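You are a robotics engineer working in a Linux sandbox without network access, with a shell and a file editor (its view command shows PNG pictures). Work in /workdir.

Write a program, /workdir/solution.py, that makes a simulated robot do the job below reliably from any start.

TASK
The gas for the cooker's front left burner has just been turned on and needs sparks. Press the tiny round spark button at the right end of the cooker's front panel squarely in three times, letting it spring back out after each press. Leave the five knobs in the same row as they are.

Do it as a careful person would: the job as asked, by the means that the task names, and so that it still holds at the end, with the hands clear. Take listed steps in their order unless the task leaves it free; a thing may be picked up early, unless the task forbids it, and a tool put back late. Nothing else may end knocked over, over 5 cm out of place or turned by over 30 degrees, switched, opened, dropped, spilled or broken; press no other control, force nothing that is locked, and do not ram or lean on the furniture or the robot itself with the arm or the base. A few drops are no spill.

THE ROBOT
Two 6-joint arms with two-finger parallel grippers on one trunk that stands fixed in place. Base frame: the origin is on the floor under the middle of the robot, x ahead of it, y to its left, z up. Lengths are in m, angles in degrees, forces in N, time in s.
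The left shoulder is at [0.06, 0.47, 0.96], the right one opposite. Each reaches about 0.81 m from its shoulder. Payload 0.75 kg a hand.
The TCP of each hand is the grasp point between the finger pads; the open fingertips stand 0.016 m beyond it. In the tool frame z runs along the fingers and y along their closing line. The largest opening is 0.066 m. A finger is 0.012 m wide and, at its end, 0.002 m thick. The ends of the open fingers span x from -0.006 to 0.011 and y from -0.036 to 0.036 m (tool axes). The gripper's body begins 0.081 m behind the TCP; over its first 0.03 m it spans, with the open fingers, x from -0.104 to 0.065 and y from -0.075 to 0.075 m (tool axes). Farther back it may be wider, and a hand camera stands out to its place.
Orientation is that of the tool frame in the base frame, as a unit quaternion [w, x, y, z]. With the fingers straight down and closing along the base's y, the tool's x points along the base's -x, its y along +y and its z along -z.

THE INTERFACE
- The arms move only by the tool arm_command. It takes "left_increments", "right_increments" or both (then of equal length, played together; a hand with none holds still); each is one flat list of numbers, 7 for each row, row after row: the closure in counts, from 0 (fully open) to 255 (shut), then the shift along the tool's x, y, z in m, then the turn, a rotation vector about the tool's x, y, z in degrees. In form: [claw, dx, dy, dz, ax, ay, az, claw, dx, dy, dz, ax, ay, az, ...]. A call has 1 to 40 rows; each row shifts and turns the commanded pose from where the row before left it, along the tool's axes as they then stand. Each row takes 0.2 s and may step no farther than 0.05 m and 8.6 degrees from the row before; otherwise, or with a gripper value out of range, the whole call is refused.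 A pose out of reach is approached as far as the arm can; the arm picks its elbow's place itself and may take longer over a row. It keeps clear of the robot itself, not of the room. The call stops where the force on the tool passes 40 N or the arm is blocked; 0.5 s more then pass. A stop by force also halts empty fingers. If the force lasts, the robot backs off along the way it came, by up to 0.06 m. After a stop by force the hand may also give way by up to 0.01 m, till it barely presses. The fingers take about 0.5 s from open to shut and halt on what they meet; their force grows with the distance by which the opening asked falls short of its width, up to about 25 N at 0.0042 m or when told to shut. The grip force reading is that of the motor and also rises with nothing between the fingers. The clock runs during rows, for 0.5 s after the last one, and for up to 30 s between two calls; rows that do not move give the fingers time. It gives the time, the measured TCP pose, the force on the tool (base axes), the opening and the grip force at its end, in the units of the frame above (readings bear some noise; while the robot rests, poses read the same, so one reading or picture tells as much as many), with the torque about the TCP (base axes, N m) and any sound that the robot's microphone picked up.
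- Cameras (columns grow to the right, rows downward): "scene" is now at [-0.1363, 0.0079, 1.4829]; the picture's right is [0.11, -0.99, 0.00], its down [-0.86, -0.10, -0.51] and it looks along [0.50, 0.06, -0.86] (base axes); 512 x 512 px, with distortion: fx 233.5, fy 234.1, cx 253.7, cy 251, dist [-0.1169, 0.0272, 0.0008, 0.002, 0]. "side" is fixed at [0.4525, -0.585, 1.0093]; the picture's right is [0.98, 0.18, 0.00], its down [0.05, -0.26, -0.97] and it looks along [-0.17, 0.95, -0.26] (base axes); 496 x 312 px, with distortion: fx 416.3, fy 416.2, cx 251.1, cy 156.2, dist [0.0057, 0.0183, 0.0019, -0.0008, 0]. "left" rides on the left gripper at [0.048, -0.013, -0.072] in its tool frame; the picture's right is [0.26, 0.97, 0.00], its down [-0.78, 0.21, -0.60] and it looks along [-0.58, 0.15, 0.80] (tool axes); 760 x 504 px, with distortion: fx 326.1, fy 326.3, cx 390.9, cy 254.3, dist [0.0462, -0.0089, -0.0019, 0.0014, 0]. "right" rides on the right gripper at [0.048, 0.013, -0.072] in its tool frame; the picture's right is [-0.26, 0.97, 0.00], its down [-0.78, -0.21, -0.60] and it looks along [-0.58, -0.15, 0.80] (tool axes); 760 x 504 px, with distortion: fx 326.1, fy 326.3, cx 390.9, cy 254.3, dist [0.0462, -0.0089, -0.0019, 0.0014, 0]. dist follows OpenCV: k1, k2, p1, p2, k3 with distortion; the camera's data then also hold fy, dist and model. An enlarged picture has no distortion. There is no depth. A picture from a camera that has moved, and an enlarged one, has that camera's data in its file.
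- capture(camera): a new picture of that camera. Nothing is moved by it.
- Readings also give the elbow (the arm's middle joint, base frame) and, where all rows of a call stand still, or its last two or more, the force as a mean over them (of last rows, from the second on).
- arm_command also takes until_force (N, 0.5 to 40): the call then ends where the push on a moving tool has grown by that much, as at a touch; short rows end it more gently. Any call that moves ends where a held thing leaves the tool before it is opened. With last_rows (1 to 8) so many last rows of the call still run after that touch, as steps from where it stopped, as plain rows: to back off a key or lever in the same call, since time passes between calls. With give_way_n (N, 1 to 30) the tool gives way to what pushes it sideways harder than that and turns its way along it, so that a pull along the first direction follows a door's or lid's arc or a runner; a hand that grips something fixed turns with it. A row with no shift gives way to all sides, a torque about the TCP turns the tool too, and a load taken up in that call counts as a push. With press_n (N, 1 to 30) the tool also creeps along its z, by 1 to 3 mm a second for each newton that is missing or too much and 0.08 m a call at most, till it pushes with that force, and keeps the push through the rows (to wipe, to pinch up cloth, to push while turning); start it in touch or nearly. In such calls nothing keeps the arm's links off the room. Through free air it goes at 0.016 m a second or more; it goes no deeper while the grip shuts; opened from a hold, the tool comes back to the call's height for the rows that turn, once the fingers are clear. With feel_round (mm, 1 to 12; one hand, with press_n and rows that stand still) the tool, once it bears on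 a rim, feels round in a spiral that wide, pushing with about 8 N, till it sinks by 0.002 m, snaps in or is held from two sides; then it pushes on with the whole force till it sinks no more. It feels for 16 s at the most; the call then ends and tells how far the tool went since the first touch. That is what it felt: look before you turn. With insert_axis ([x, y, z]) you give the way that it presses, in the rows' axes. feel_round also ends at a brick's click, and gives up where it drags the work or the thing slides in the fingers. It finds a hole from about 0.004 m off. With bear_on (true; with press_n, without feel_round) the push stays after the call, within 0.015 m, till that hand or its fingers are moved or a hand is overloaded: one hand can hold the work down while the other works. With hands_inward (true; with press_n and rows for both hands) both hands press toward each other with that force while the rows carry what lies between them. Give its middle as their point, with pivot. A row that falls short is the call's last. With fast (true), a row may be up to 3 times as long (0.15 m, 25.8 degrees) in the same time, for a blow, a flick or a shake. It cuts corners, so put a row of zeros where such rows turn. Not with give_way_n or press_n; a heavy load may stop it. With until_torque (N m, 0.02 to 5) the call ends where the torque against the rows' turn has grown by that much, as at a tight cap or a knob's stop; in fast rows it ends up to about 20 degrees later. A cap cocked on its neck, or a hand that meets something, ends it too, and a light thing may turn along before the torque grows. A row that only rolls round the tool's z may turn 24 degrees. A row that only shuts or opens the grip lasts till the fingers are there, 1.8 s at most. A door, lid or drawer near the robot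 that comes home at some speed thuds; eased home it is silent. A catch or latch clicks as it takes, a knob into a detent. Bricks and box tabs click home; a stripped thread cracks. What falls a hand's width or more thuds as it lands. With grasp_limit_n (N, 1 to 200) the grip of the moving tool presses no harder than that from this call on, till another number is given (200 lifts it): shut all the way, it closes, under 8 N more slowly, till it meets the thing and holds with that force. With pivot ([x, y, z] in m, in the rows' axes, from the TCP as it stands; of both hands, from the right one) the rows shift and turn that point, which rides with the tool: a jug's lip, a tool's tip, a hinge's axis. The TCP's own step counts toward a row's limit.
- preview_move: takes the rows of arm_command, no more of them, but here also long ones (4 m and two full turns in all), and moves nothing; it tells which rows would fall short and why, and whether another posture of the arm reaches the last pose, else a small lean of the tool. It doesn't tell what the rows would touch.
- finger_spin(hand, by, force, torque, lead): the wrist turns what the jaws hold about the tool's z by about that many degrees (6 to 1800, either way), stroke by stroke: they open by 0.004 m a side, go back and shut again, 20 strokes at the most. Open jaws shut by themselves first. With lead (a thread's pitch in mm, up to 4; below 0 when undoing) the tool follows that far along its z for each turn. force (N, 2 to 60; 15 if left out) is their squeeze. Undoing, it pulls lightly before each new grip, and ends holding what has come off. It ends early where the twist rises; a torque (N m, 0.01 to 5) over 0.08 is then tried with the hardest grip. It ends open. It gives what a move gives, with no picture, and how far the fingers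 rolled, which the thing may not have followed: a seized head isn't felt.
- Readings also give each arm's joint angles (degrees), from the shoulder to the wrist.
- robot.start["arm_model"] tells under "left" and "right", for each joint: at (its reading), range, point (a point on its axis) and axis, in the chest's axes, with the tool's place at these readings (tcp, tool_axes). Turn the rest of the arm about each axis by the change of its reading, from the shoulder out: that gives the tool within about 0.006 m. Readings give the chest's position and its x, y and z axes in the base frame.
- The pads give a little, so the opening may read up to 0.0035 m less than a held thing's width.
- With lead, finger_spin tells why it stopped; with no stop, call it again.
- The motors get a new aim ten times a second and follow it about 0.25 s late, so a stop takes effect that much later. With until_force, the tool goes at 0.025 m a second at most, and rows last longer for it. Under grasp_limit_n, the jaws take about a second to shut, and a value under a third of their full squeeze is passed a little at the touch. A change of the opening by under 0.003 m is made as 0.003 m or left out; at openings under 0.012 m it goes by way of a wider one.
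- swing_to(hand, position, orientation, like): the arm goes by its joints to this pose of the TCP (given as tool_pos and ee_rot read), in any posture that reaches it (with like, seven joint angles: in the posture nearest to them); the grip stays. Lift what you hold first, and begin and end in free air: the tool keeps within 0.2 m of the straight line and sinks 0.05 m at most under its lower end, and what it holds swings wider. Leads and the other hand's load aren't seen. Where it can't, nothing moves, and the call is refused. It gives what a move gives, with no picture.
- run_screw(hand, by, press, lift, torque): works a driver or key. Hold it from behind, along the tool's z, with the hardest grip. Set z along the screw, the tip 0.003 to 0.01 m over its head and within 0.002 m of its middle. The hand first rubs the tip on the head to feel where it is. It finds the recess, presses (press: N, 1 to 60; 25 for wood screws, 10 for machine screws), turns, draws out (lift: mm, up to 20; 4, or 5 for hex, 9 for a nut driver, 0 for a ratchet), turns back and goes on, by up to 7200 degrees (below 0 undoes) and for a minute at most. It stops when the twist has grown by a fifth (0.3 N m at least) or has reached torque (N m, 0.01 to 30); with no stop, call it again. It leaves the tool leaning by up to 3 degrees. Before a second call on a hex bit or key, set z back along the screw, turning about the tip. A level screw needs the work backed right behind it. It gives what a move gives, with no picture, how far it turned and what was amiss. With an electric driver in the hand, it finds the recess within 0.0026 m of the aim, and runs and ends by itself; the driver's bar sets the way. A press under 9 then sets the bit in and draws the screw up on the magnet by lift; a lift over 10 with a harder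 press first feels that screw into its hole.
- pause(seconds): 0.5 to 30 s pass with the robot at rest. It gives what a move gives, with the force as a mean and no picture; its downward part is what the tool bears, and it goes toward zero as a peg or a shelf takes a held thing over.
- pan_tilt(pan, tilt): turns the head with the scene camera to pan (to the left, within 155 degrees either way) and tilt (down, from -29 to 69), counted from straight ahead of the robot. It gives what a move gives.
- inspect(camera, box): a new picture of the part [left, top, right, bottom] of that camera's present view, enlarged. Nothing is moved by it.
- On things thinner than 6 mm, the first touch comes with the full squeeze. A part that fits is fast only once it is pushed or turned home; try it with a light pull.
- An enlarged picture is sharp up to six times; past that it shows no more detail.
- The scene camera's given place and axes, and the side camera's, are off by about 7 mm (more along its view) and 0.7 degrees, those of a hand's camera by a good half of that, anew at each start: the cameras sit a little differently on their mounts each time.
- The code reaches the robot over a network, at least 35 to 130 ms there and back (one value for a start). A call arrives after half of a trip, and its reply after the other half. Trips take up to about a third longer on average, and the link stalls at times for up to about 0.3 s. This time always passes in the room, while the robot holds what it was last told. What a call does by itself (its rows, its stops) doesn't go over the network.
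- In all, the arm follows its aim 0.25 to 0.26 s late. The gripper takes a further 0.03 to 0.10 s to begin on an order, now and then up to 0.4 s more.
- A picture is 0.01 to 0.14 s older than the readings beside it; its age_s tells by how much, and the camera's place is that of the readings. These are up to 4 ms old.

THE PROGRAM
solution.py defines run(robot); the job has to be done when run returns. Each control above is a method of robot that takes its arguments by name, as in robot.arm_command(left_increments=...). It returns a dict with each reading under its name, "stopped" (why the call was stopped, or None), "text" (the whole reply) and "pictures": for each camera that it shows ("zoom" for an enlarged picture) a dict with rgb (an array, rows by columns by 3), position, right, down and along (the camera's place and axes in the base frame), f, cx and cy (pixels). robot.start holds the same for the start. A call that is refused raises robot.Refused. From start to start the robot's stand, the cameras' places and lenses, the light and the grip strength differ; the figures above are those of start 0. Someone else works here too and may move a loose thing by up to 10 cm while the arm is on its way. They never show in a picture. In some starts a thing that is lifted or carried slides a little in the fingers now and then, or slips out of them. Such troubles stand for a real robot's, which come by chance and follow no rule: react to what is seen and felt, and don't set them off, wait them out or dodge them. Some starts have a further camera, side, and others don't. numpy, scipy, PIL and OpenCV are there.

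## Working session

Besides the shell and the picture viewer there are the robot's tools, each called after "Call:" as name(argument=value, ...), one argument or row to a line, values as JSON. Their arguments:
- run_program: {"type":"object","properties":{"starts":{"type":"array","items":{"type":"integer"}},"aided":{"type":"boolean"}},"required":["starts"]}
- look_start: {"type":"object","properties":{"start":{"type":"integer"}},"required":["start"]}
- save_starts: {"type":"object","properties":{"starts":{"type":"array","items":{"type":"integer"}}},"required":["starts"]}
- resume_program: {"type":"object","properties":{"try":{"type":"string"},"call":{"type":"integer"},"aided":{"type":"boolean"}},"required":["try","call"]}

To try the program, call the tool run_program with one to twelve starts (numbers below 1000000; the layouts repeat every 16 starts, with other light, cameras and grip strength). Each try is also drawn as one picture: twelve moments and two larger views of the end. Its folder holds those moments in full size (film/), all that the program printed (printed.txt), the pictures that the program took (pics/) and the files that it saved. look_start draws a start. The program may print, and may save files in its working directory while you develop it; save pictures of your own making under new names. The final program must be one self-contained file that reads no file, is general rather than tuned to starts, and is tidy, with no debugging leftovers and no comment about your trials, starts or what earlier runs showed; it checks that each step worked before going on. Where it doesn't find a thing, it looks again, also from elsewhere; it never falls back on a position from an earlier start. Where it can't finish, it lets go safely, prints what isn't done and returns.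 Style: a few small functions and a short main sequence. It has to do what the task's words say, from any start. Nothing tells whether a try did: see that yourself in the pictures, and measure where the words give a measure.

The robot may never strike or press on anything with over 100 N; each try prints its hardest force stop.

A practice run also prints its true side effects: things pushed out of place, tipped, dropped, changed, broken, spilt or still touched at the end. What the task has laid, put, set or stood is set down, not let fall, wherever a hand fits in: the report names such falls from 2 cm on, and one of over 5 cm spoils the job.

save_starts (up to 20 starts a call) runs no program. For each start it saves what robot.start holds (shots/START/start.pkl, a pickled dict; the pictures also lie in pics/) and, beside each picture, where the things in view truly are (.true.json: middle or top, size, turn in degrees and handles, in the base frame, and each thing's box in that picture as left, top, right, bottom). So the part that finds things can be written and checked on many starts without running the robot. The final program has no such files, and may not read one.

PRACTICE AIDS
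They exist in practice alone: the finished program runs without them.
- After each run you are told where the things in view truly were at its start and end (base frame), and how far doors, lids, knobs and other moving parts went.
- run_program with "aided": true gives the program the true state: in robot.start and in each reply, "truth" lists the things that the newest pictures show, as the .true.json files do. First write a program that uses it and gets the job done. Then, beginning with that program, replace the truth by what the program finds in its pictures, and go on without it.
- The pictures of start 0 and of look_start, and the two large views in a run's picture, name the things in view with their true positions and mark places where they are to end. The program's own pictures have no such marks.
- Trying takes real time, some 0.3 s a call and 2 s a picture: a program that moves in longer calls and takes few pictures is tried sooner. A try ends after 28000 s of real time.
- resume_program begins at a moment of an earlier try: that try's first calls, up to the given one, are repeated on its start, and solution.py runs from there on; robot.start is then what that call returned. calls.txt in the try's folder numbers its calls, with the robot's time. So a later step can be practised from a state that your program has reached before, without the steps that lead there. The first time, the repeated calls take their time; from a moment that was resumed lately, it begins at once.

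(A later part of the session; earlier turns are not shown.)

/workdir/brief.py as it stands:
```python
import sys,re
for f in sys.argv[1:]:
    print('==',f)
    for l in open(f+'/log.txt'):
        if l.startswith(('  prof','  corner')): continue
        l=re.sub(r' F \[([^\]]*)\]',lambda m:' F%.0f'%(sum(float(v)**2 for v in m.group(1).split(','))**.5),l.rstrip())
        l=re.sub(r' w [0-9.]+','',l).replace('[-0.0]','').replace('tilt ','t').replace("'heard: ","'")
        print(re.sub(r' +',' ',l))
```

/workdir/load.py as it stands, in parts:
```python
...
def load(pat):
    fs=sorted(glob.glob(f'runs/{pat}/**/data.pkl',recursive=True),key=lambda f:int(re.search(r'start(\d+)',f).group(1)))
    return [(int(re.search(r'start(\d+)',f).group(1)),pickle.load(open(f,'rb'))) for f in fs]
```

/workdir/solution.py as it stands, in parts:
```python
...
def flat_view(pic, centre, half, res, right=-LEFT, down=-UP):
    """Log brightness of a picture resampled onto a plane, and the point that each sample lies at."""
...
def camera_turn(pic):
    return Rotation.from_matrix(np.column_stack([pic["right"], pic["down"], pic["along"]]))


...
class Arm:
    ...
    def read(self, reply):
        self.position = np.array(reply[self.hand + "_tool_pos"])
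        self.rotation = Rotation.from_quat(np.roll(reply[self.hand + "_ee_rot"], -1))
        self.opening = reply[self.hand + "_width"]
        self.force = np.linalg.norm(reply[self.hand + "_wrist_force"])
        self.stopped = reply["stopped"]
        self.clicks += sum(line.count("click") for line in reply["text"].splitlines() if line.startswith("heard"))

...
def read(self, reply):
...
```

View /workdir/pics/a.png

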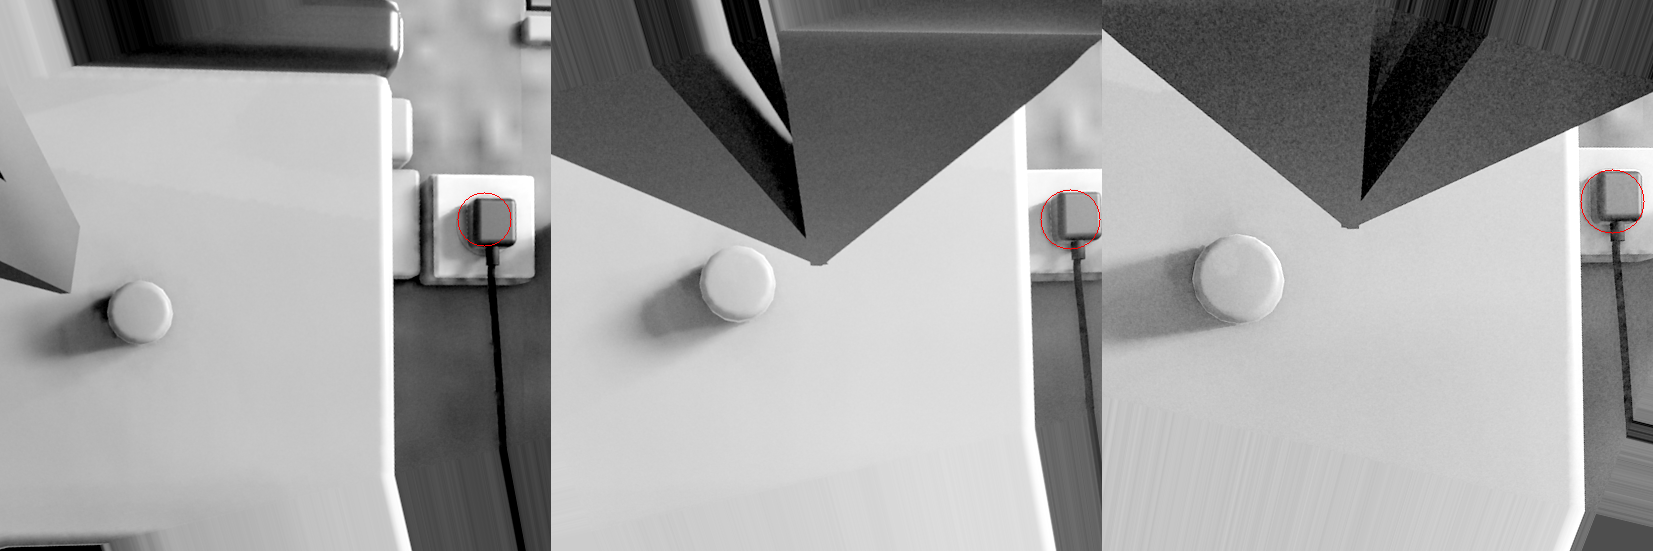

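Call:
run_program(
  starts=[4,5,6,7,9,10],
  aided=true,
)

```text
start 4: the program ran to its end; ended at 61 s after 63 calls; force stops 0; side effects: none; picture: runs/007_start4/film.png
truly, at the start (base frame, m): spark button middle [0.529, 0.042, 0.715], slid to -0.0 (shut 0.0, open 0.004); oven knob middle [0.523, 0.267, 0.715], turned to 0.0 degrees (shut 0.0, open 190.0); right back burner knob middle [0.523, 0.197, 0.715], turned to 0.0 degrees (shut 0.0, open 160.0); left back burner knob middle [0.523, 0.337, 0.715], turned to 0.0 degrees (shut 0.0, open 160.0); kettle lid middle [0.66, 0.362, 0.955], turned 0.0 degrees; kettle middle [0.669, 0.349, 0.94], turned 125.0 degrees; right front burner knob middle [0.523, 0.127, 0.715], turned to 0.0 degrees (shut 0.0, open 160.0); left front burner knob middle [0.523, 0.407, 0.715], turned to 90.0 degrees (shut 0.0, open 160.0); printed tea towel middle [0.664, -0.45, 0.831], its own corners [[0.564, -0.608, 0.831], [0.572, -0.607, 0.833], [0.547, -0.31, 0.833], [0.547, -0.311, 0.831]], 52% lying open; pasta pot middle [0.835, 0.132, 0.908], turned 135.0 degrees; colander middle [0.835, 0.132, 0.965], turned 0.0 degrees
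truly, at the end (base frame, m): spark button middle [0.529, 0.042, 0.715], slid to -0.0 (shut 0.0, open 0.004); left front burner knob middle [0.523, 0.407, 0.715], turned to 90.0 degrees (shut 0.0, open 160.0); left back burner knob middle [0.523, 0.337, 0.715], turned to 0.0 degrees (shut 0.0, open 160.0); kettle lid middle [0.66, 0.362, 0.955], turned 0.0 degrees; oven knob middle [0.523, 0.267, 0.715], turned to 0.0 degrees (shut 0.0, open 190.0); kettle middle [0.669, 0.349, 0.94], turned 125.0 degrees; printed tea towel middle [0.664, -0.45, 0.831], its own corners [[0.564, -0.608, 0.831], [0.572, -0.607, 0.833], [0.547, -0.31, 0.833], [0.547, -0.311, 0.831]], 52% lying open; right back burner knob middle [0.523, 0.197, 0.715], turned to 0.0 degrees (shut 0.0, open 160.0)
truly, parts that move: spark button slides from 0 (shut) to 4 (open) mm: -0 at the start, -0 to 4 on the way, -0 at the end; oven knob turns from 0 (shut) to 190 (open) degrees: 0 at the start, 0 to 0 on the way, 0 at the end; right back burner knob turns from 0 (shut) to 160 (open) degrees: 0 at the start, 0 to 0 on the way, 0 at the end; left back burner knob turns from 0 (shut) to 160 (open) degrees: 0 at the start, 0 to 0 on the way, 0 at the end; right front burner knob turns from 0 (shut) to 160 (open) degrees: 0 at the start, 0 to 0 on the way, 0 at the end; left front burner knob turns from 0 (shut) to 160 (open) degrees: 90 at the start, 90 to 90 on the way, 90 at the end; oven door turns from 0 (shut) to 88 (open) degrees: 0 at the start, 0 to 0 on the way, 0 at the end
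Pressed the spark button 3 times.

start 5: the program ran to its end; ended at 62 s after 67 calls; force stops 0; side effects: none; picture: runs/007_start5/film.png
truly, at the start (base frame, m): spark button middle [0.479, -0.008, 0.715], slid to -0.0 (shut 0.0, open 0.004); right back burner knob middle [0.473, 0.147, 0.715], turned to 0.0 degrees (shut 0.0, open 160.0); right front burner knob middle [0.473, 0.077, 0.715], turned to 0.0 degrees (shut 0.0, open 160.0); oven knob middle [0.473, 0.217, 0.715], turned to 0.0 degrees (shut 0.0, open 190.0); left back burner knob middle [0.473, 0.287, 0.715], turned to 0.0 degrees (shut 0.0, open 160.0); kettle middle [0.619, 0.299, 0.94], turned 125.0 degrees; kettle lid middle [0.61, 0.312, 0.955], turned 0.0 degrees; left front burner knob middle [0.473, 0.357, 0.715], turned to 90.0 degrees (shut 0.0, open 160.0); pasta pot middle [0.785, 0.082, 0.908], turned 135.0 degrees; printed tea towel middle [0.614, -0.5, 0.831], its own corners [[0.514, -0.658, 0.831], [0.522, -0.657, 0.833], [0.497, -0.36, 0.833], [0.497, -0.361, 0.831]], 52% lying open; colander middle [0.785, 0.082, 0.965], turned 0.0 degrees; oven door middle [0.489, 0.187, 0.444], turned to 0.0 degrees (shut 0.0, open 88.0)
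truly, at the end (base frame, m): spark button middle [0.479, -0.008, 0.715], slid to -0.0 (shut 0.0, open 0.004); left front burner knob middle [0.473, 0.357, 0.715], turned to 90.0 degrees (shut 0.0, open 160.0); left back burner knob middle [0.473, 0.287, 0.715], turned to 0.0 degrees (shut 0.0, open 160.0); kettle lid middle [0.61, 0.312, 0.955], turned 0.0 degrees; kettle middle [0.619, 0.299, 0.94], turned 125.0 degrees; printed tea towel middle [0.614, -0.5, 0.831], its own corners [[0.514, -0.658, 0.831], [0.522, -0.657, 0.833], [0.497, -0.36, 0.833], [0.497, -0.361, 0.831]], 52% lying open; oven knob middle [0.473, 0.217, 0.715], turned to 0.0 degrees (shut 0.0, open 190.0); right back burner knob middle [0.473, 0.147, 0.715], turned to 0.0 degrees (shut 0.0, open 160.0)
truly, parts that move: spark button slides from 0 (shut) to 4 (open) mm: -0 at the start, -0 to 4 on the way, -0 at the end; right back burner knob turns from 0 (shut) to 160 (open) degrees: 0 at the start, 0 to 0 on the way, 0 at the end; right front burner knob turns from 0 (shut) to 160 (open) degrees: 0 at the start, 0 to 0 on the way, 0 at the end; oven knob turns from 0 (shut) to 190 (open) degrees: 0 at the start, 0 to 0 on the way, 0 at the end; left back burner knob turns from 0 (shut) to 160 (open) degrees: 0 at the start, 0 to 0 on the way, 0 at the end; left front burner knob turns from 0 (shut) to 160 (open) degrees: 90 at the start, 90 to 90 on the way, 90 at the end; oven door turns from 0 (shut) to 88 (open) degrees: 0 at the start, 0 to 0 on the way, 0 at the end
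Pressed the spark button 3 times.

start 6: the program ran to its end; ended at 67 s after 67 calls; force stops 0; side effects: none; picture: runs/007_start6/film.png
truly, at the start (base frame, m): spark button middle [0.479, 0.042, 0.715], slid to -0.0 (shut 0.0, open 0.004); right back burner knob middle [0.473, 0.197, 0.715], turned to 0.0 degrees (shut 0.0, open 160.0); oven knob middle [0.473, 0.267, 0.715], turned to 0.0 degrees (shut 0.0, open 190.0); right front burner knob middle [0.473, 0.127, 0.715], turned to 0.0 degrees (shut 0.0, open 160.0); left back burner knob middle [0.473, 0.337, 0.715], turned to 0.0 degrees (shut 0.0, open 160.0); kettle middle [0.619, 0.349, 0.94], turned 125.0 degrees; kettle lid middle [0.61, 0.362, 0.955], turned 0.0 degrees; left front burner knob middle [0.473, 0.407, 0.715], turned to 90.0 degrees (shut 0.0, open 160.0); pasta pot middle [0.785, 0.132, 0.908], turned 135.0 degrees; colander middle [0.785, 0.132, 0.965], turned 0.0 degrees; printed tea towel middle [0.614, -0.45, 0.831], its own corners [[0.514, -0.608, 0.831], [0.522, -0.607, 0.833], [0.497, -0.31, 0.833], [0.497, -0.311, 0.831]], 52% lying open; oven door middle [0.489, 0.237, 0.444], turned to 0.0 degrees (shut 0.0, open 88.0)
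truly, at the end (base frame, m): spark button middle [0.479, 0.042, 0.715], slid to -0.0 (shut 0.0, open 0.004); left front burner knob middle [0.473, 0.407, 0.715], turned to 90.0 degrees (shut 0.0, open 160.0); left back burner knob middle [0.473, 0.337, 0.715], turned to 0.0 degrees (shut 0.0, open 160.0); kettle lid middle [0.61, 0.362, 0.955], turned 0.0 degrees; kettle middle [0.619, 0.349, 0.94], turned 125.0 degrees; oven knob middle [0.473, 0.267, 0.715], turned to 0.0 degrees (shut 0.0, open 190.0); printed tea towel middle [0.614, -0.45, 0.831], its own corners [[0.514, -0.608, 0.831], [0.522, -0.607, 0.833], [0.497, -0.31, 0.833], [0.497, -0.311, 0.831]], 52% lying open; right back burner knob middle [0.473, 0.197, 0.715], turned to 0.0 degrees (shut 0.0, open 160.0); right front burner knob middle [0.473, 0.127, 0.715], turned to 0.0 degrees (shut 0.0, open 160.0)
truly, parts that move: spark button slides from 0 (shut) to 4 (open) mm: -0 at the start, -0 to 4 on the way, -0 at the end; right back burner knob turns from 0 (shut) to 160 (open) degrees: 0 at the start, 0 to 0 on the way, 0 at the end; oven knob turns from 0 (shut) to 190 (open) degrees: 0 at the start, 0 to 0 on the way, 0 at the end; right front burner knob turns from 0 (shut) to 160 (open) degrees: 0 at the start, 0 to 0 on the way, 0 at the end; left back burner knob turns from 0 (shut) to 160 (open) degrees: 0 at the start, 0 to 0 on the way, 0 at the end; left front burner knob turns from 0 (shut) to 160 (open) degrees: 90 at the start, 90 to 90 on the way, 90 at the end; oven door turns from 0 (shut) to 88 (open) degrees: 0 at the start, 0 to 0 on the way, 0 at the end
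Pressed the spark button 3 times.

start 7: the program ran to its end; ended at 63 s after 66 calls; force stops 0; side effects: none; picture: runs/007_start7/film.png
truly, at the start (base frame, m): spark button middle [0.529, -0.058, 0.715], slid to -0.0 (shut 0.0, open 0.004); right back burner knob middle [0.523, 0.097, 0.715], turned to 0.0 degrees (shut 0.0, open 160.0); oven knob middle [0.523, 0.167, 0.715], turned to 0.0 degrees (shut 0.0, open 190.0); right front burner knob middle [0.523, 0.027, 0.715], turned to 0.0 degrees (shut 0.0, open 160.0); left back burner knob middle [0.523, 0.237, 0.715], turned to 0.0 degrees (shut 0.0, open 160.0); kettle middle [0.669, 0.249, 0.94], turned 125.0 degrees; kettle lid middle [0.66, 0.262, 0.955], turned 0.0 degrees; left front burner knob middle [0.523, 0.307, 0.715], turned to 90.0 degrees (shut 0.0, open 160.0); printed tea towel middle [0.664, -0.55, 0.831], its own corners [[0.564, -0.708, 0.831], [0.572, -0.707, 0.833], [0.547, -0.41, 0.833], [0.547, -0.411, 0.831]], 52% lying open; pasta pot middle [0.835, 0.032, 0.908], turned 135.0 degrees; colander middle [0.835, 0.032, 0.965], turned 0.0 degrees
truly, at the end (base frame, m): spark button middle [0.529, -0.058, 0.715], slid to -0.0 (shut 0.0, open 0.004); left front burner knob middle [0.523, 0.307, 0.715], turned to 90.0 degrees (shut 0.0, open 160.0); left back burner knob middle [0.523, 0.237, 0.715], turned to 0.0 degrees (shut 0.0, open 160.0); kettle lid middle [0.66, 0.262, 0.955], turned 0.0 degrees; kettle middle [0.669, 0.249, 0.94], turned 125.0 degrees; printed tea towel middle [0.664, -0.55, 0.831], its own corners [[0.564, -0.708, 0.831], [0.572, -0.707, 0.833], [0.547, -0.41, 0.833], [0.547, -0.411, 0.831]], 52% lying open; oven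 knob middle [0.523, 0.167, 0.715], turned to 0.0 degrees (shut 0.0, open 190.0)
truly, parts that move: spark button slides from 0 (shut) to 4 (open) mm: -0 at the start, -0 to 4 on the way, -0 at the end; right back burner knob turns from 0 (shut) to 160 (open) degrees: 0 at the start, 0 to 0 on the way, 0 at the end; oven knob turns from 0 (shut) to 190 (open) degrees: 0 at the start, 0 to 0 on the way, 0 at the end; right front burner knob turns from 0 (shut) to 160 (open) degrees: 0 at the start, 0 to 0 on the way, 0 at the end; left back burner knob turns from 0 (shut) to 160 (open) degrees: 0 at the start, 0 to 0 on the way, 0 at the end; left front burner knob turns from 0 (shut) to 160 (open) degrees: 90 at the start, 90 to 90 on the way, 90 at the end; oven door turns from 0 (shut) to 88 (open) degrees: 0 at the start, 0 to 0 on the way, 0 at the end
Pressed the spark button 3 times.

start 9: the program ran to its end; ended at 64 s after 69 calls; force stops 0; side effects: none; picture: runs/007_start9/film.png
truly, at the start (base frame, m): spark button middle [0.479, -0.008, 0.715], slid to -0.0 (shut 0.0, open 0.004); oven knob middle [0.473, 0.217, 0.715], turned to 0.0 degrees (shut 0.0, open 190.0); right back burner knob middle [0.473, 0.147, 0.715], turned to 0.0 degrees (shut 0.0, open 160.0); left back burner knob middle [0.473, 0.287, 0.715], turned to 0.0 degrees (shut 0.0, open 160.0); right front burner knob middle [0.473, 0.077, 0.715], turned to 0.0 degrees (shut 0.0, open 160.0); kettle middle [0.619, 0.299, 0.94], turned 125.0 degrees; left front burner knob middle [0.473, 0.357, 0.715], turned to 90.0 degrees (shut 0.0, open 160.0); printed tea towel middle [0.614, -0.5, 0.831], its own corners [[0.514, -0.658, 0.831], [0.522, -0.657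, 0.833], [0.497, -0.36, 0.833], [0.497, -0.361, 0.831]], 52% lying open; pasta pot middle [0.785, 0.082, 0.908], turned 135.0 degrees; colander middle [0.785, 0.082, 0.965], turned 0.0 degrees; oven door middle [0.489, 0.187, 0.444], turned to 0.0 degrees (shut 0.0, open 88.0)
truly, at the end (base frame, m): spark button middle [0.479, -0.008, 0.715], slid to -0.0 (shut 0.0, open 0.004); left front burner knob middle [0.473, 0.357, 0.715], turned to 90.0 degrees (shut 0.0, open 160.0); kettle lid middle [0.61, 0.312, 0.955], turned 0.0 degrees; left back burner knob middle [0.473, 0.287, 0.715], turned to 0.0 degrees (shut 0.0, open 160.0); kettle middle [0.619, 0.299, 0.94], turned 125.0 degrees; printed tea towel middle [0.614, -0.5, 0.831], its own corners [[0.514, -0.658, 0.831], [0.522, -0.657, 0.833], [0.497, -0.36, 0.833], [0.497, -0.361, 0.831]], 52% lying open; oven knob middle [0.473, 0.217, 0.715], turned to 0.0 degrees (shut 0.0, open 190.0); right back burner knob middle [0.473, 0.147, 0.715], turned to 0.0 degrees (shut 0.0, open 160.0)
truly, parts that move: spark button slides from 0 (shut) to 4 (open) mm: -0 at the start, -0 to 4 on the way, -0 at the end; oven knob turns from 0 (shut) to 190 (open) degrees: 0 at the start, 0 to 0 on the way, 0 at the end; right back burner knob turns from 0 (shut) to 160 (open) degrees: 0 at the start, 0 to 0 on the way, 0 at the end; left back burner knob turns from 0 (shut) to 160 (open) degrees: 0 at the start, 0 to 0 on the way, 0 at the end; right front burner knob turns from 0 (shut) to 160 (open) degrees: 0 at the start, 0 to 0 on the way, 0 at the end; left front burner knob turns from 0 (shut) to 160 (open) degrees: 90 at the start, 90 to 90 on the way, 90 at the end; oven door turns from 0 (shut) to 88 (open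) degrees: 0 at the start, 0 to 0 on the way, 0 at the end
Pressed the spark button 3 times.

start 10: the program ran to its end; ended at 27 s after 19 calls; force stops 0; side effects: none; picture: runs/007_start10/film.png
truly, at the start (base frame, m): spark button middle [0.479, 0.042, 0.715], slid to -0.0 (shut 0.0, open 0.004); oven knob middle [0.473, 0.267, 0.715], turned to 0.0 degrees (shut 0.0, open 190.0); left back burner knob middle [0.473, 0.337, 0.715], turned to 0.0 degrees (shut 0.0, open 160.0); right back burner knob middle [0.473, 0.197, 0.715], turned to 0.0 degrees (shut 0.0, open 160.0); kettle middle [0.619, 0.349, 0.94], turned 125.0 degrees; left front burner knob middle [0.473, 0.407, 0.715], turned to 90.0 degrees (shut 0.0, open 160.0); right front burner knob middle [0.473, 0.127, 0.715], turned to 0.0 degrees (shut 0.0, open 160.0); pasta pot middle [0.785, 0.132, 0.908], turned 135.0 degrees; colander middle [0.785, 0.132, 0.965], turned 0.0 degrees; oven door middle [0.489, 0.237, 0.444], turned to 0.0 degrees (shut 0.0, open 88.0)
truly, at the end (base frame, m): spark button middle [0.479, 0.042, 0.715], slid to -0.0 (shut 0.0, open 0.004); left front burner knob middle [0.473, 0.407, 0.715], turned to 90.0 degrees (shut 0.0, open 160.0); left back burner knob middle [0.473, 0.337, 0.715], turned to 0.0 degrees (shut 0.0, open 160.0); kettle lid middle [0.61, 0.362, 0.955], turned 0.0 degrees; kettle middle [0.619, 0.349, 0.94], turned 125.0 degrees; oven knob middle [0.473, 0.267, 0.715], turned to 0.0 degrees (shut 0.0, open 190.0); printed tea towel middle [0.614, -0.45, 0.831], its own corners [[0.514, -0.608, 0.831], [0.522, -0.607, 0.833], [0.497, -0.31, 0.833], [0.497, -0.311, 0.831]], 52% lying open; right back burner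 knob middle [0.473, 0.197, 0.715], turned to 0.0 degrees (shut 0.0, open 160.0); right front burner knob middle [0.473, 0.127, 0.715], turned to 0.0 degrees (shut 0.0, open 160.0)
truly, parts that move: spark button slides from 0 (shut) to 4 (open) mm: -0 at the start, -0 to -0 on the way, -0 at the end; oven knob turns from 0 (shut) to 190 (open) degrees: 0 at the start, 0 to 0 on the way, 0 at the end; left back burner knob turns from 0 (shut) to 160 (open) degrees: 0 at the start, 0 to 0 on the way, 0 at the end; right back burner knob turns from 0 (shut) to 160 (open) degrees: 0 at the start, 0 to 0 on the way, 0 at the end; left front burner knob turns from 0 (shut) to 160 (open) degrees: 90 at the start, 90 to 90 on the way, 90 at the end; right front burner knob turns from 0 (shut) to 160 (open) degrees: 0 at the start, 0 to 0 on the way, 0 at the end; oven door turns from 0 (shut) to 88 (open) degrees: 0 at the start, 0 to 0 on the way, 0 at the end
Not done: the button wasn't found; 0 of 3 presses were made.
```

```bash
cd /workdir && python brief.py runs/007_start10 runs/007_start4 runs/007_start5 | awk '!/^ ?[0-6]\.[0-9] /'; ls runs/007_start10/pics | head -60 | tr '\n' ' '; cat mont.py
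```

```text
== runs/007_start10
panel [0.464 0.04 0.726] 0.903 0.622
 12.2 l [0.343 0.049 0.894] F18 q 26.3 t65.3 wx 0.251 
 14.0 l [0.392 0.036 0.74 ] F16 q 46.1 t52.4 wx 0.259 
 rim 0.379 27 0.379
 15.8 l [0.393 0.072 0.718] F18 q 45.6 t52.5 wx 0.260 
 rim 0.414 35 0.373
 17.6 l [0.398 0.009 0.756] F17 q 47.4 t51.7 wx 0.262 
 rim 0.273 32 0.266
 19.3 l [0.39 0.04 0.748] F20 q 44.6 t53.0 wx 0.258 
 rim 0.357 36 0.335
 21.5 l [0.359 0.041 0.8 ] F16 q 34.4 t64.3 wx 0.263 
 23.1 l [0.321 0.045 0.911] F9 q 25.3 t70.0 wx 0.245 
 24.1 l [0.308 0.043 0.93 ] F9 q 25.2 t79.8 wx 0.268 
 26.6 l [0.275 0.416 0.964] F13 q -25.0 t89.9 wx 0.272 
== runs/007_start4
panel [0.52 0.049 0.725] 0.891 0.671
 11.7 l [0.398 0.057 0.894] F16 q 29.6 t65.3 wx 0.306 
 13.7 l [0.452 0.046 0.736] F16 q 56.8 t29.3 wx 0.263 
 rim 0.592 36 0.404
 15.8 l [0.497 0.071 0.741] F15 q 67.2 t6.5 wx 0.282 
 gap -0.0 1.0
 rim 0.726 37 0.248
 17.4 l [0.517 0.075 0.708] F20 q 66.1 t15.5 wx 0.310 
 rim 0.636 39 0.295
 18.5 l [0.517 0.074 0.727] F19 q 62.8 t15.7 wx 0.311 
 19.3 l [-24.7 -0.9 21.3] F12 q 62.8 t15.2 wx 0.316 
 20.1 l [-20.8 -1.1 18.9] F17 q 63.6 t14.9 wx 0.319 
 20.9 l [-17.1 -0.9 12. ] F16 q 65.0 t14.9 wx 0.323 
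 21.7 l [-13.7 0.1 3.3] F18 q 66.6 t14.9 wx 0.326 
 22.5 l [-12.5 -0.1 0.5] F17 q 67.1 t14.9 wx 0.327 
 rim 0.692 39 0.317
lined [11.865 -1.893 -0.246] [547.245 66.881 712.657]
PRESS [ 5.9 -1.75 15.999]
 24.2 l [-9.3 -1.5 2. ] F18 q 67.5 t14.7 wx 0.331 
 25.0 l [-7.1 0.1 -0.3] F19 q 67.9 t14.8 wx 0.333 
 25.8 l [-4.2 0.6 -0.3] F18 q 68.0 t14.8 wx 0.336 [0.0]
 26.5 l [-3.2 -0.6 -0.5] F19 q 68.2 t14.9 wx 0.337 [0.0011]
 27.3 l [-1.4 -0.5 -0.6] F20 q 68.2 t15.0 wx 0.339 [0.0028] ['click']
 28.1 l [ 0.1 -1.5 -1.3] F27 q 68.5 t15.1 wx 0.340 [0.004]
 28.9 l [-23.3 5.9 -6.6] F20 q 66.7 t16.1 wx 0.318 
 29.7 l [-27.1 6.6 13.2] F20 q 63.2 t15.9 wx 0.314 
 30.5 l [-24. 0.5 19.7] F11 q 63.1 t15.3 wx 0.316 
 31.3 l [-19.8 -3.4 20. ] F17 q 63.9 t14.9 wx 0.320 
 32.1 l [-17.4 -0.8 12.1] F16 q 65.2 t14.9 wx 0.323 
 32.9 l [-13.8 -0.1 4.6] F17 q 66.6 t14.9 wx 0.326 
 33.7 l [-11.4 -0.5 1.1] F18 q 67.4 t14.7 wx 0.328 
 rim 0.726 40 0.296
lined [ 9.526 -0.316 -0.457] [545.984 66.265 712.619]
PRESS [ 5.9 -1.75 15.999]
 35.3 l [-7.5 -0.9 1.6] F17 q 67.7 t14.7 wx 0.331 
 36.1 l [-4.1 0.7 -0.6] F18 q 68.1 t14.8 wx 0.335 
 36.9 l [-3.2 0.7 -0.6] F17 q 68.2 t14.8 wx 0.336 [0.0]
 37.7 l [-1.8 -1. -0.8] F19 q 68.3 t15.0 wx 0.337 [0.0012]
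 38.5 l [-0.9 -1.3 -1. ] F18 q 68.4 t15.1 wx 0.338 [0.002]
 39.3 l [ 1. -1.3 -1. ] F21 q 68.5 t15.1 wx 0.340 [0.004] ['click']
 40.1 l [ 1.5 -2.4 -1.7] F32 q 68.7 t15.2 wx 0.341 [0.004]
 40.9 l [-20.7 6.5 -7. ] F21 q 66.9 t16.0 wx 0.319 
 41.7 l [-26.7 6.4 13.3] F20 q 63.2 t16.0 wx 0.313 
 42.5 l [-22.4 0.7 20.5] F11 q 63.1 t15.2 wx 0.317 
 43.3 l [-19.6 -3.8 20.8] F17 q 63.9 t14.8 wx 0.319 
 44.1 l [-16.2 -1.2 13.9] F17 q 65.0 t14.9 wx 0.323 
 44.9 l [-13. 0.3 6.7] F18 q 66.3 t14.8 wx 0.326 
 45.7 l [-11.9 0.9 1.6] F17 q 67.2 t14.8 wx 0.327 
 rim 0.704 39 0.313
lined [11.948 -0.667 -0.806] [546.921 66.475 712.588]
PRESS [ 5.9 -1.75 15.999]
 47.3 l [-9.2 -1.3 0.6] F9 q 67.7 t14.7 wx 0.330 
 48.1 l [-7. 0.5 0.2] F15 q 67.8 t14.8 wx 0.333 
 48.9 l [-4. -0. -0.3] F18 q 68.0 t14.9 wx 0.336 
 49.7 l [-3. -0.4 -0.5] F20 q 68.1 t14.9 wx 0.337 [0.0008]
 50.8 l [-1.8 -0.8 -0.5] F21 q 68.3 t14.9 wx 0.338 [0.0019]
 51.6 l [ 0. -1.1 -0.7] F20 q 68.4 t15.1 wx 0.340 [0.0038] ['click']
 52.4 l [ 0.5 -2.4 -1.9] F29 q 68.7 t15.3 wx 0.341 [0.004]
 53.2 l [-22.2 6.7 -6.7] F20 q 66.7 t16.2 wx 0.319 
 54.0 l [-26. 5.5 14.6] F19 q 63.1 t16.0 wx 0.315 
 55.0 l [-55.9 6.3 63.5] F20 q 60.1 t6.2 wx 0.277 
 57.8 l [-100. 6.9 186.6] F8 q 33.4 t69.4 wx 0.376 
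 59.2 l [-231.7 4.6 220. ] F19 q 21.1 t79.6 wx 0.282 
 61.4 l [-279.7 351.5 248.8] F12 q -24.7 t90.0 wx 0.273 
== runs/007_start5
panel [ 0.48 -0.009 0.716] 0.876 0.682
 12.6 r [ 0.356 -0.012 0.885] F19 q 34.3 t65.0 wx 0.264 
 14.3 r [ 0.41 -0.009 0.729] F12 q 52.1 t46.5 wx 0.260 
 rim 0.652 38 0.261
 16.5 r [ 0.452 -0.015 0.751] F4 q 58.7 t21.7 wx 0.251 
 gap 0.0 1.03
 rim 0.659 38 0.316
 17.8 r [ 0.468 -0.017 0.739] F17 q 63.9 t16.8 wx 0.258 
 rim 0.701 39 0.307
 18.8 r [-24.3 -2.2 4.6] F18 q 65.5 t16.3 wx 0.262 
 19.6 r [-20.4 -0.2 2.7] F18 q 66.3 t16.3 wx 0.266 
 20.3 r [-17.6 0.6 0.4] F20 q 66.9 t16.3 wx 0.268 
 21.1 r [-14.2 -0.1 0.1] F19 q 67.1 t16.4 wx 0.272 
 rim 0.698 41 0.352
lined [ 9.75 0.398 -1.46 ] [492.16 -11.726 726.812]
PRESS [-0.015 -2.101 18.634]
 22.8 r [-7.1 -0.7 0.2] F18 q 67.4 t16.4 wx 0.275 
 23.5 r [-4.1 -0.2 -0.1] F19 q 67.6 t16.4 wx 0.278 
 24.3 r [-2. 0.5 0.6] F19 q 67.7 t16.2 wx 0.280 
 25.0 r [-0.7 0.8 0.6] F20 q 67.8 t16.5 wx 0.281 
 25.8 r [-0.2 1. 0.5] F19 q 67.8 t16.5 wx 0.282 [0.0004]
 26.6 r [0.8 0.9 0.3] F20 q 67.9 t16.5 wx 0.283 [0.0012]
 27.3 r [1.4 1. 0.3] F22 q 67.9 t16.6 wx 0.284 [0.0021]
 28.1 r [ 2.8 1.1 -0. ] F23 q 68.1 t16.6 wx 0.285 [0.0033] ['click']
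 28.8 r [ 3.9 2.8 -1.5] F29 q 68.4 t16.8 wx 0.286 [0.004]
 29.6 r [-17.7 -11.1 -10.4] F21 q 67.0 t17.2 wx 0.265 
 30.3 r [-26.2 -11.6 10.7] F22 q 63.1 t17.0 wx 0.257 
 31.1 r [-23.1 -5.6 17.8] F10 q 63.0 t16.5 wx 0.259 
 31.8 r [-19.6 2.4 20.8] F19 q 63.9 t16.1 wx 0.262 
 32.6 r [-18.1 1.4 11.9] F18 q 65.3 t16.1 wx 0.264 
 33.3 r [-15.8 0.7 3.7] F18 q 66.7 t16.2 wx 0.266 
 34.1 r [-11.9 1.2 0.2] F19 q 67.5 t16.0 wx 0.270 
 rim 0.706 39 0.38
lined [12.331 -1.481 -0.393] [492.869 -11.916 726.778]
PRESS [-0.015 -2.101 18.634]
 35.6 r [-9. 1. -0.6] F10 q 67.6 t16.4 wx 0.274 
 36.4 r [-7. -0.1 -1.1] F12 q 67.6 t16.5 wx 0.276 
 37.1 r [-4.3 -0.8 -0.7] F17 q 67.6 t16.5 wx 0.278 
 37.9 r [-2.2 -0.2 -0. ] F17 q 67.6 t16.5 wx 0.281 
 38.7 r [-1.3 0.9 0.7] F21 q 67.7 t16.6 wx 0.282 [0.0]
 39.4 r [-0.6 1.3 0.7] F20 q 67.7 t16.7 wx 0.282 [0.0007]
 40.2 r [0.3 1.2 0.7] F15 q 67.8 t16.6 wx 0.283 [0.0016]
 40.9 r [2. 1.2 0.7] F24 q 67.9 t16.6 wx 0.285 [0.0032] ['click']
 41.7 r [ 3.1 2.5 -0. ] F29 q 68.1 t16.9 wx 0.286 [0.004]
 42.4 r [-20.2 -7.7 -8.8] F21 q 66.8 t17.4 wx 0.264 
 43.2 r [-27.1 -7. 10.7] F20 q 63.4 t17.2 wx 0.257 
 44.4 r [-23.7 0. 18.3] F12 q 63.4 t16.7 wx 0.259 
 45.2 r [-20. 1.6 18.3] F19 q 64.0 t16.4 wx 0.263 
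 45.9 r [-17.6 1.3 11.2] F18 q 65.3 t16.4 wx 0.265 
 46.7 r [-14.3 1.9 3.8] F20 q 66.7 t16.3 wx 0.268 
 47.4 r [-11.6 0.4 1.7] F18 q 67.1 t16.3 wx 0.271 
 rim 0.7 39 0.345
lined [11.685 -0.476 -1.815] [493.388 -12.1 727.094]
PRESS [-0.015 -2.101 18.634]
 49.0 r [-8. -0.4 -0.7] F18 q 67.5 t16.4 wx 0.275 
 49.7 r [-5.1 -1.3 -0.7] F19 q 67.5 t16.4 wx 0.278 
 50.5 r [-2.5 0.3 -0.3] F18 q 67.7 t16.5 wx 0.281 
 51.2 r [-2. 0.3 -0.2] F18 q 67.8 t16.4 wx 0.281 
 52.0 r [-1.1 1.3 -1. ] F22 q 68.0 t16.6 wx 0.282 [0.001]
 52.7 r [-0.1 1.4 -1.1] F13 q 68.0 t16.7 wx 0.284 [0.0018]
 53.5 r [ 0.8 1.2 -1.2] F13 q 68.0 t16.7 wx 0.284 [0.0026] ['click']
 54.2 r [ 2.5 2.3 -1.7] F31 q 68.1 t17.1 wx 0.287 [0.004]
 55.0 r [-17.3 -7.5 -6.6] F22 q 66.6 t17.3 wx 0.267 
 55.8 r [-27.2 -8.3 15.1] F21 q 62.6 t17.2 wx 0.257 
 57.1 r [-59.2 -5.1 67.6] F20 q 44.1 t37.7 wx 0.261 
 58.9 r [-95.3 -11.4 186.3] F9 q 36.1 t70.5 wx 0.325 
 59.9 r [-180.9 -9. 202.5] F21 q 30.2 t79.7 wx 0.273 
 62.3 r [-220.8 -405.1 234.8] F13 q -24.8 t90.0 wx 0.273 
000_left.json 000_left.png 000_right.json 000_right.png 000_scene.json 000_scene.png 000_side.json 000_side.png 007_zoom.json 007_zoom.png 011_zoom.json 011_zoom.png 013_zoom.json 013_zoom.png 016_zoom.json 016_zoom.png 018_zoom.json 018_zoom.png import sys
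from PIL import Image, ImageDraw
out,cols,w=sys.argv[1],int(sys.argv[2]),int(sys.argv[3])
ims=[Image.open(f).convert('RGB') for f in sys.argv[4:]]
ims=[i.resize((w,int(i.height*w/i.width)),Image.LANCZOS) for i in ims]
h=max(i.height for i in ims)
M=Image.new('RGB',(cols*w,h*((len(ims)+cols-1)//cols)))
for j,i in enumerate(ims):
    ImageDraw.Draw(i).text((3,3),sys.argv[4+j].replace('runs/','').replace('pics/',''),fill=(0,255,0))
    M.paste(i,((j%cols)*w,(j//cols)*h))
M.save(out)
```

```bash
cd /workdir && python mont.py pics/a.png 2 760 runs/007_start10/pics/01[1368]_zoom.png; cat runs/007_start10/pics/011_zoom.json
```

```text
{"position": [0.2986, 0.0334, 0.7775], "right": [-0.093, 0.9844, -0.1495], "down": [0.2677, 0.1693, 0.9486], "along": [0.959, 0.0482, -0.2793], "f": 827.0, "cx": 390.3, "cy": 274.9, "age_s": 0.045}
```

View /workdir/pics/a.png

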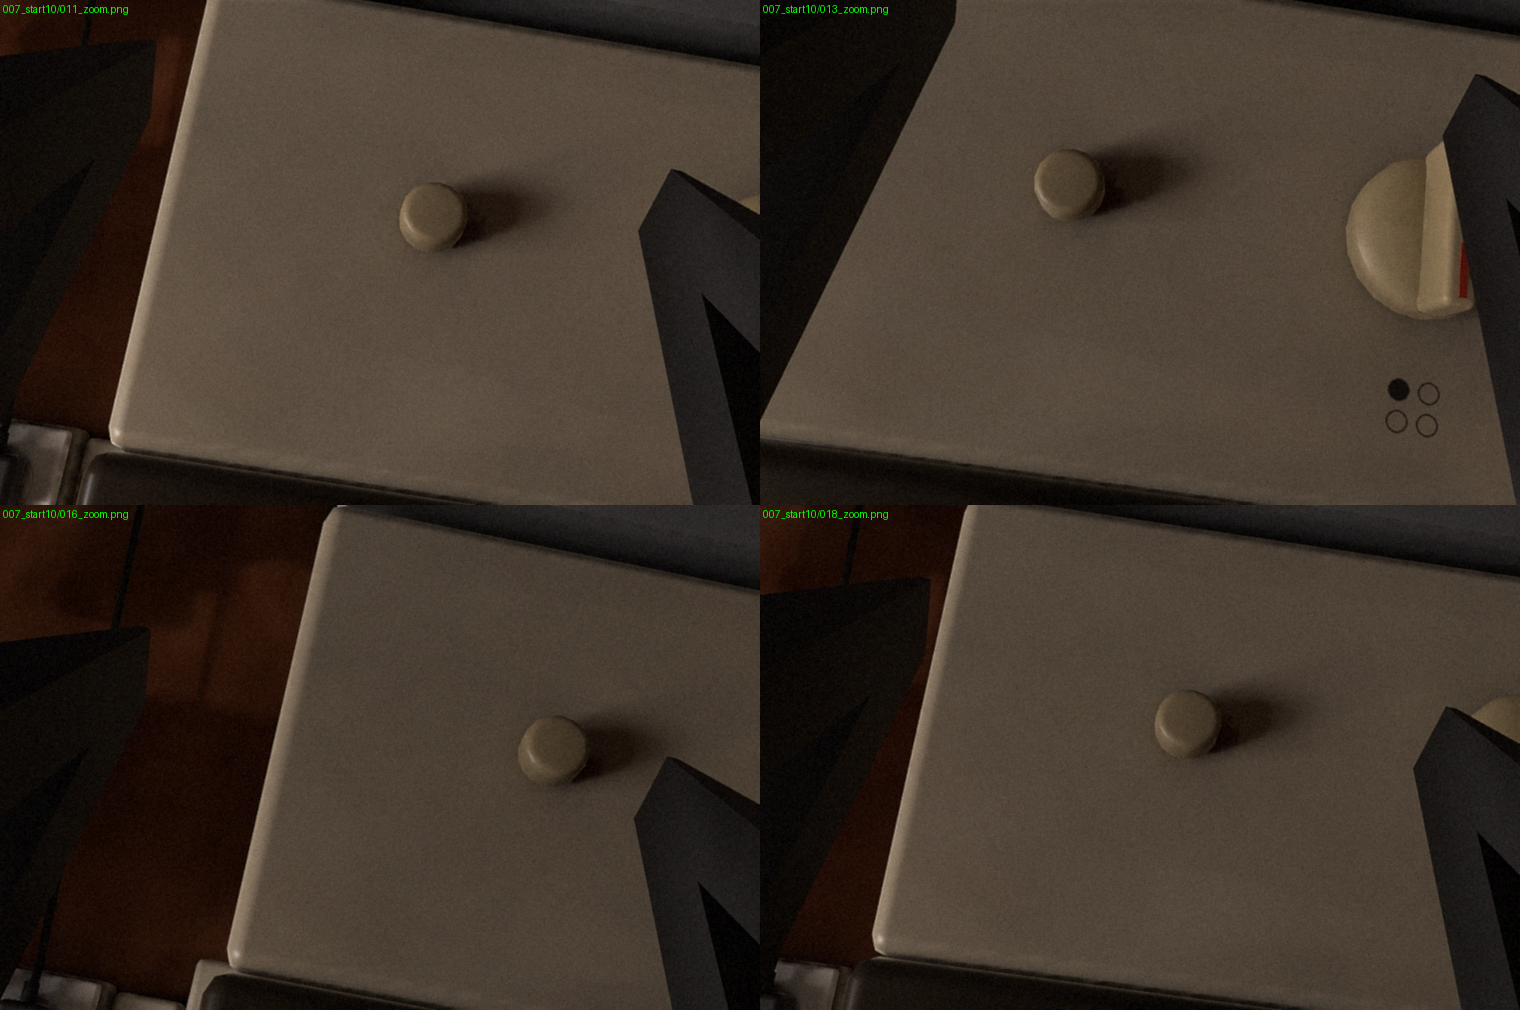

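```bash
cd /workdir && cat > ds.py <<'E'
import json,glob,re,numpy as np
from PIL import Image
def pic(f):
    p=json.load(open(f[:-4]+'.json')); p={k:(np.array(v) if isinstance(v,list) else v) for k,v in p.items()}
    p['rgb']=np.array(Image.open(f).convert('RGB')); return p
def hand_pics(run):
    out=[]
    for f in sorted(glob.glob(run+'/pics/*_zoom.png')):
        p=pic(f)
        if p['position'][2]<1.0: out.append((f,p))
    return out
def guess(run):
    t=open(run+'/log.txt').read()
    m=re.findall(r'lined \[[^\]]*\] \[([^\]]*)\]',t)
    if m: return np.array(m[0].split(),float)/1000
    return np.array(re.search(r'panel \[([^\]]*)\]',t).group(1).split(),float)
E
cat > t10.py <<'E'
from solution import *; from ds import *
def colour_view(pic,centre,half,res):
    _,points=flat_view(pic,centre,half,res)
    seen=(points-pic['position'])@camera_turn(pic).as_matrix()
    px=(seen[...,:2]/seen[...,2:]*pic['f']+[pic['cx'],pic['cy']]).astype(np.float32)
    return cv2.remap(np.log(pic['rgb'].astype(np.float32)+8),px,None,cv2.INTER_LINEAR,borderMode=cv2.BORDER_REPLICATE)
if __name__=='__main__':
  cols=[]
  for run in ['007_start10','007_start9','007_start4','007_start5','007_start6','006_start0','006_start3']:
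    run='runs/'+run; f,p=hand_pics(run)[0]; g=guess(run)
    v=colour_view(p,g,(0.026,0.022),0.0002)
    R,G,B=v.transpose(2,0,1); ch=[]
    for c,s in ((R+G+B)/3,250),(G-B,1000),(R-G,1000),(2*G-R-B,700):
        c=ndimage.gaussian_filter(c,1.5); ch.append(np.clip((c-np.median(c))*s+128,0,255))
    cols.append(np.vstack(ch)); print(run,np.exp(np.median(v,axis=(0,1)))-8, np.std(v.mean(2)[:40]-ndimage.gaussian_filter(v.mean(2),3)[:40]))
  Image.fromarray(np.hstack(cols).astype(np.uint8)).save('pics/a.png')
E
python t10.py
```

```text
runs/007_start10 [88.664 75.254 61.799] 0.021723969
runs/007_start9 [86.483 82.692 71.972] 0.05617953
runs/007_start4 [94.593 81.579 67.031] 0.010498311
runs/007_start5 [106.771  95.157  80.685] 0.0066309543
runs/007_start6 [85.136 77.058 65.459] 0.0059256004
runs/006_start0 [97.136 83.449 66.74 ] 0.0050822003
runs/006_start3 [93.178 78.624 64.   ] 0.006124007
```

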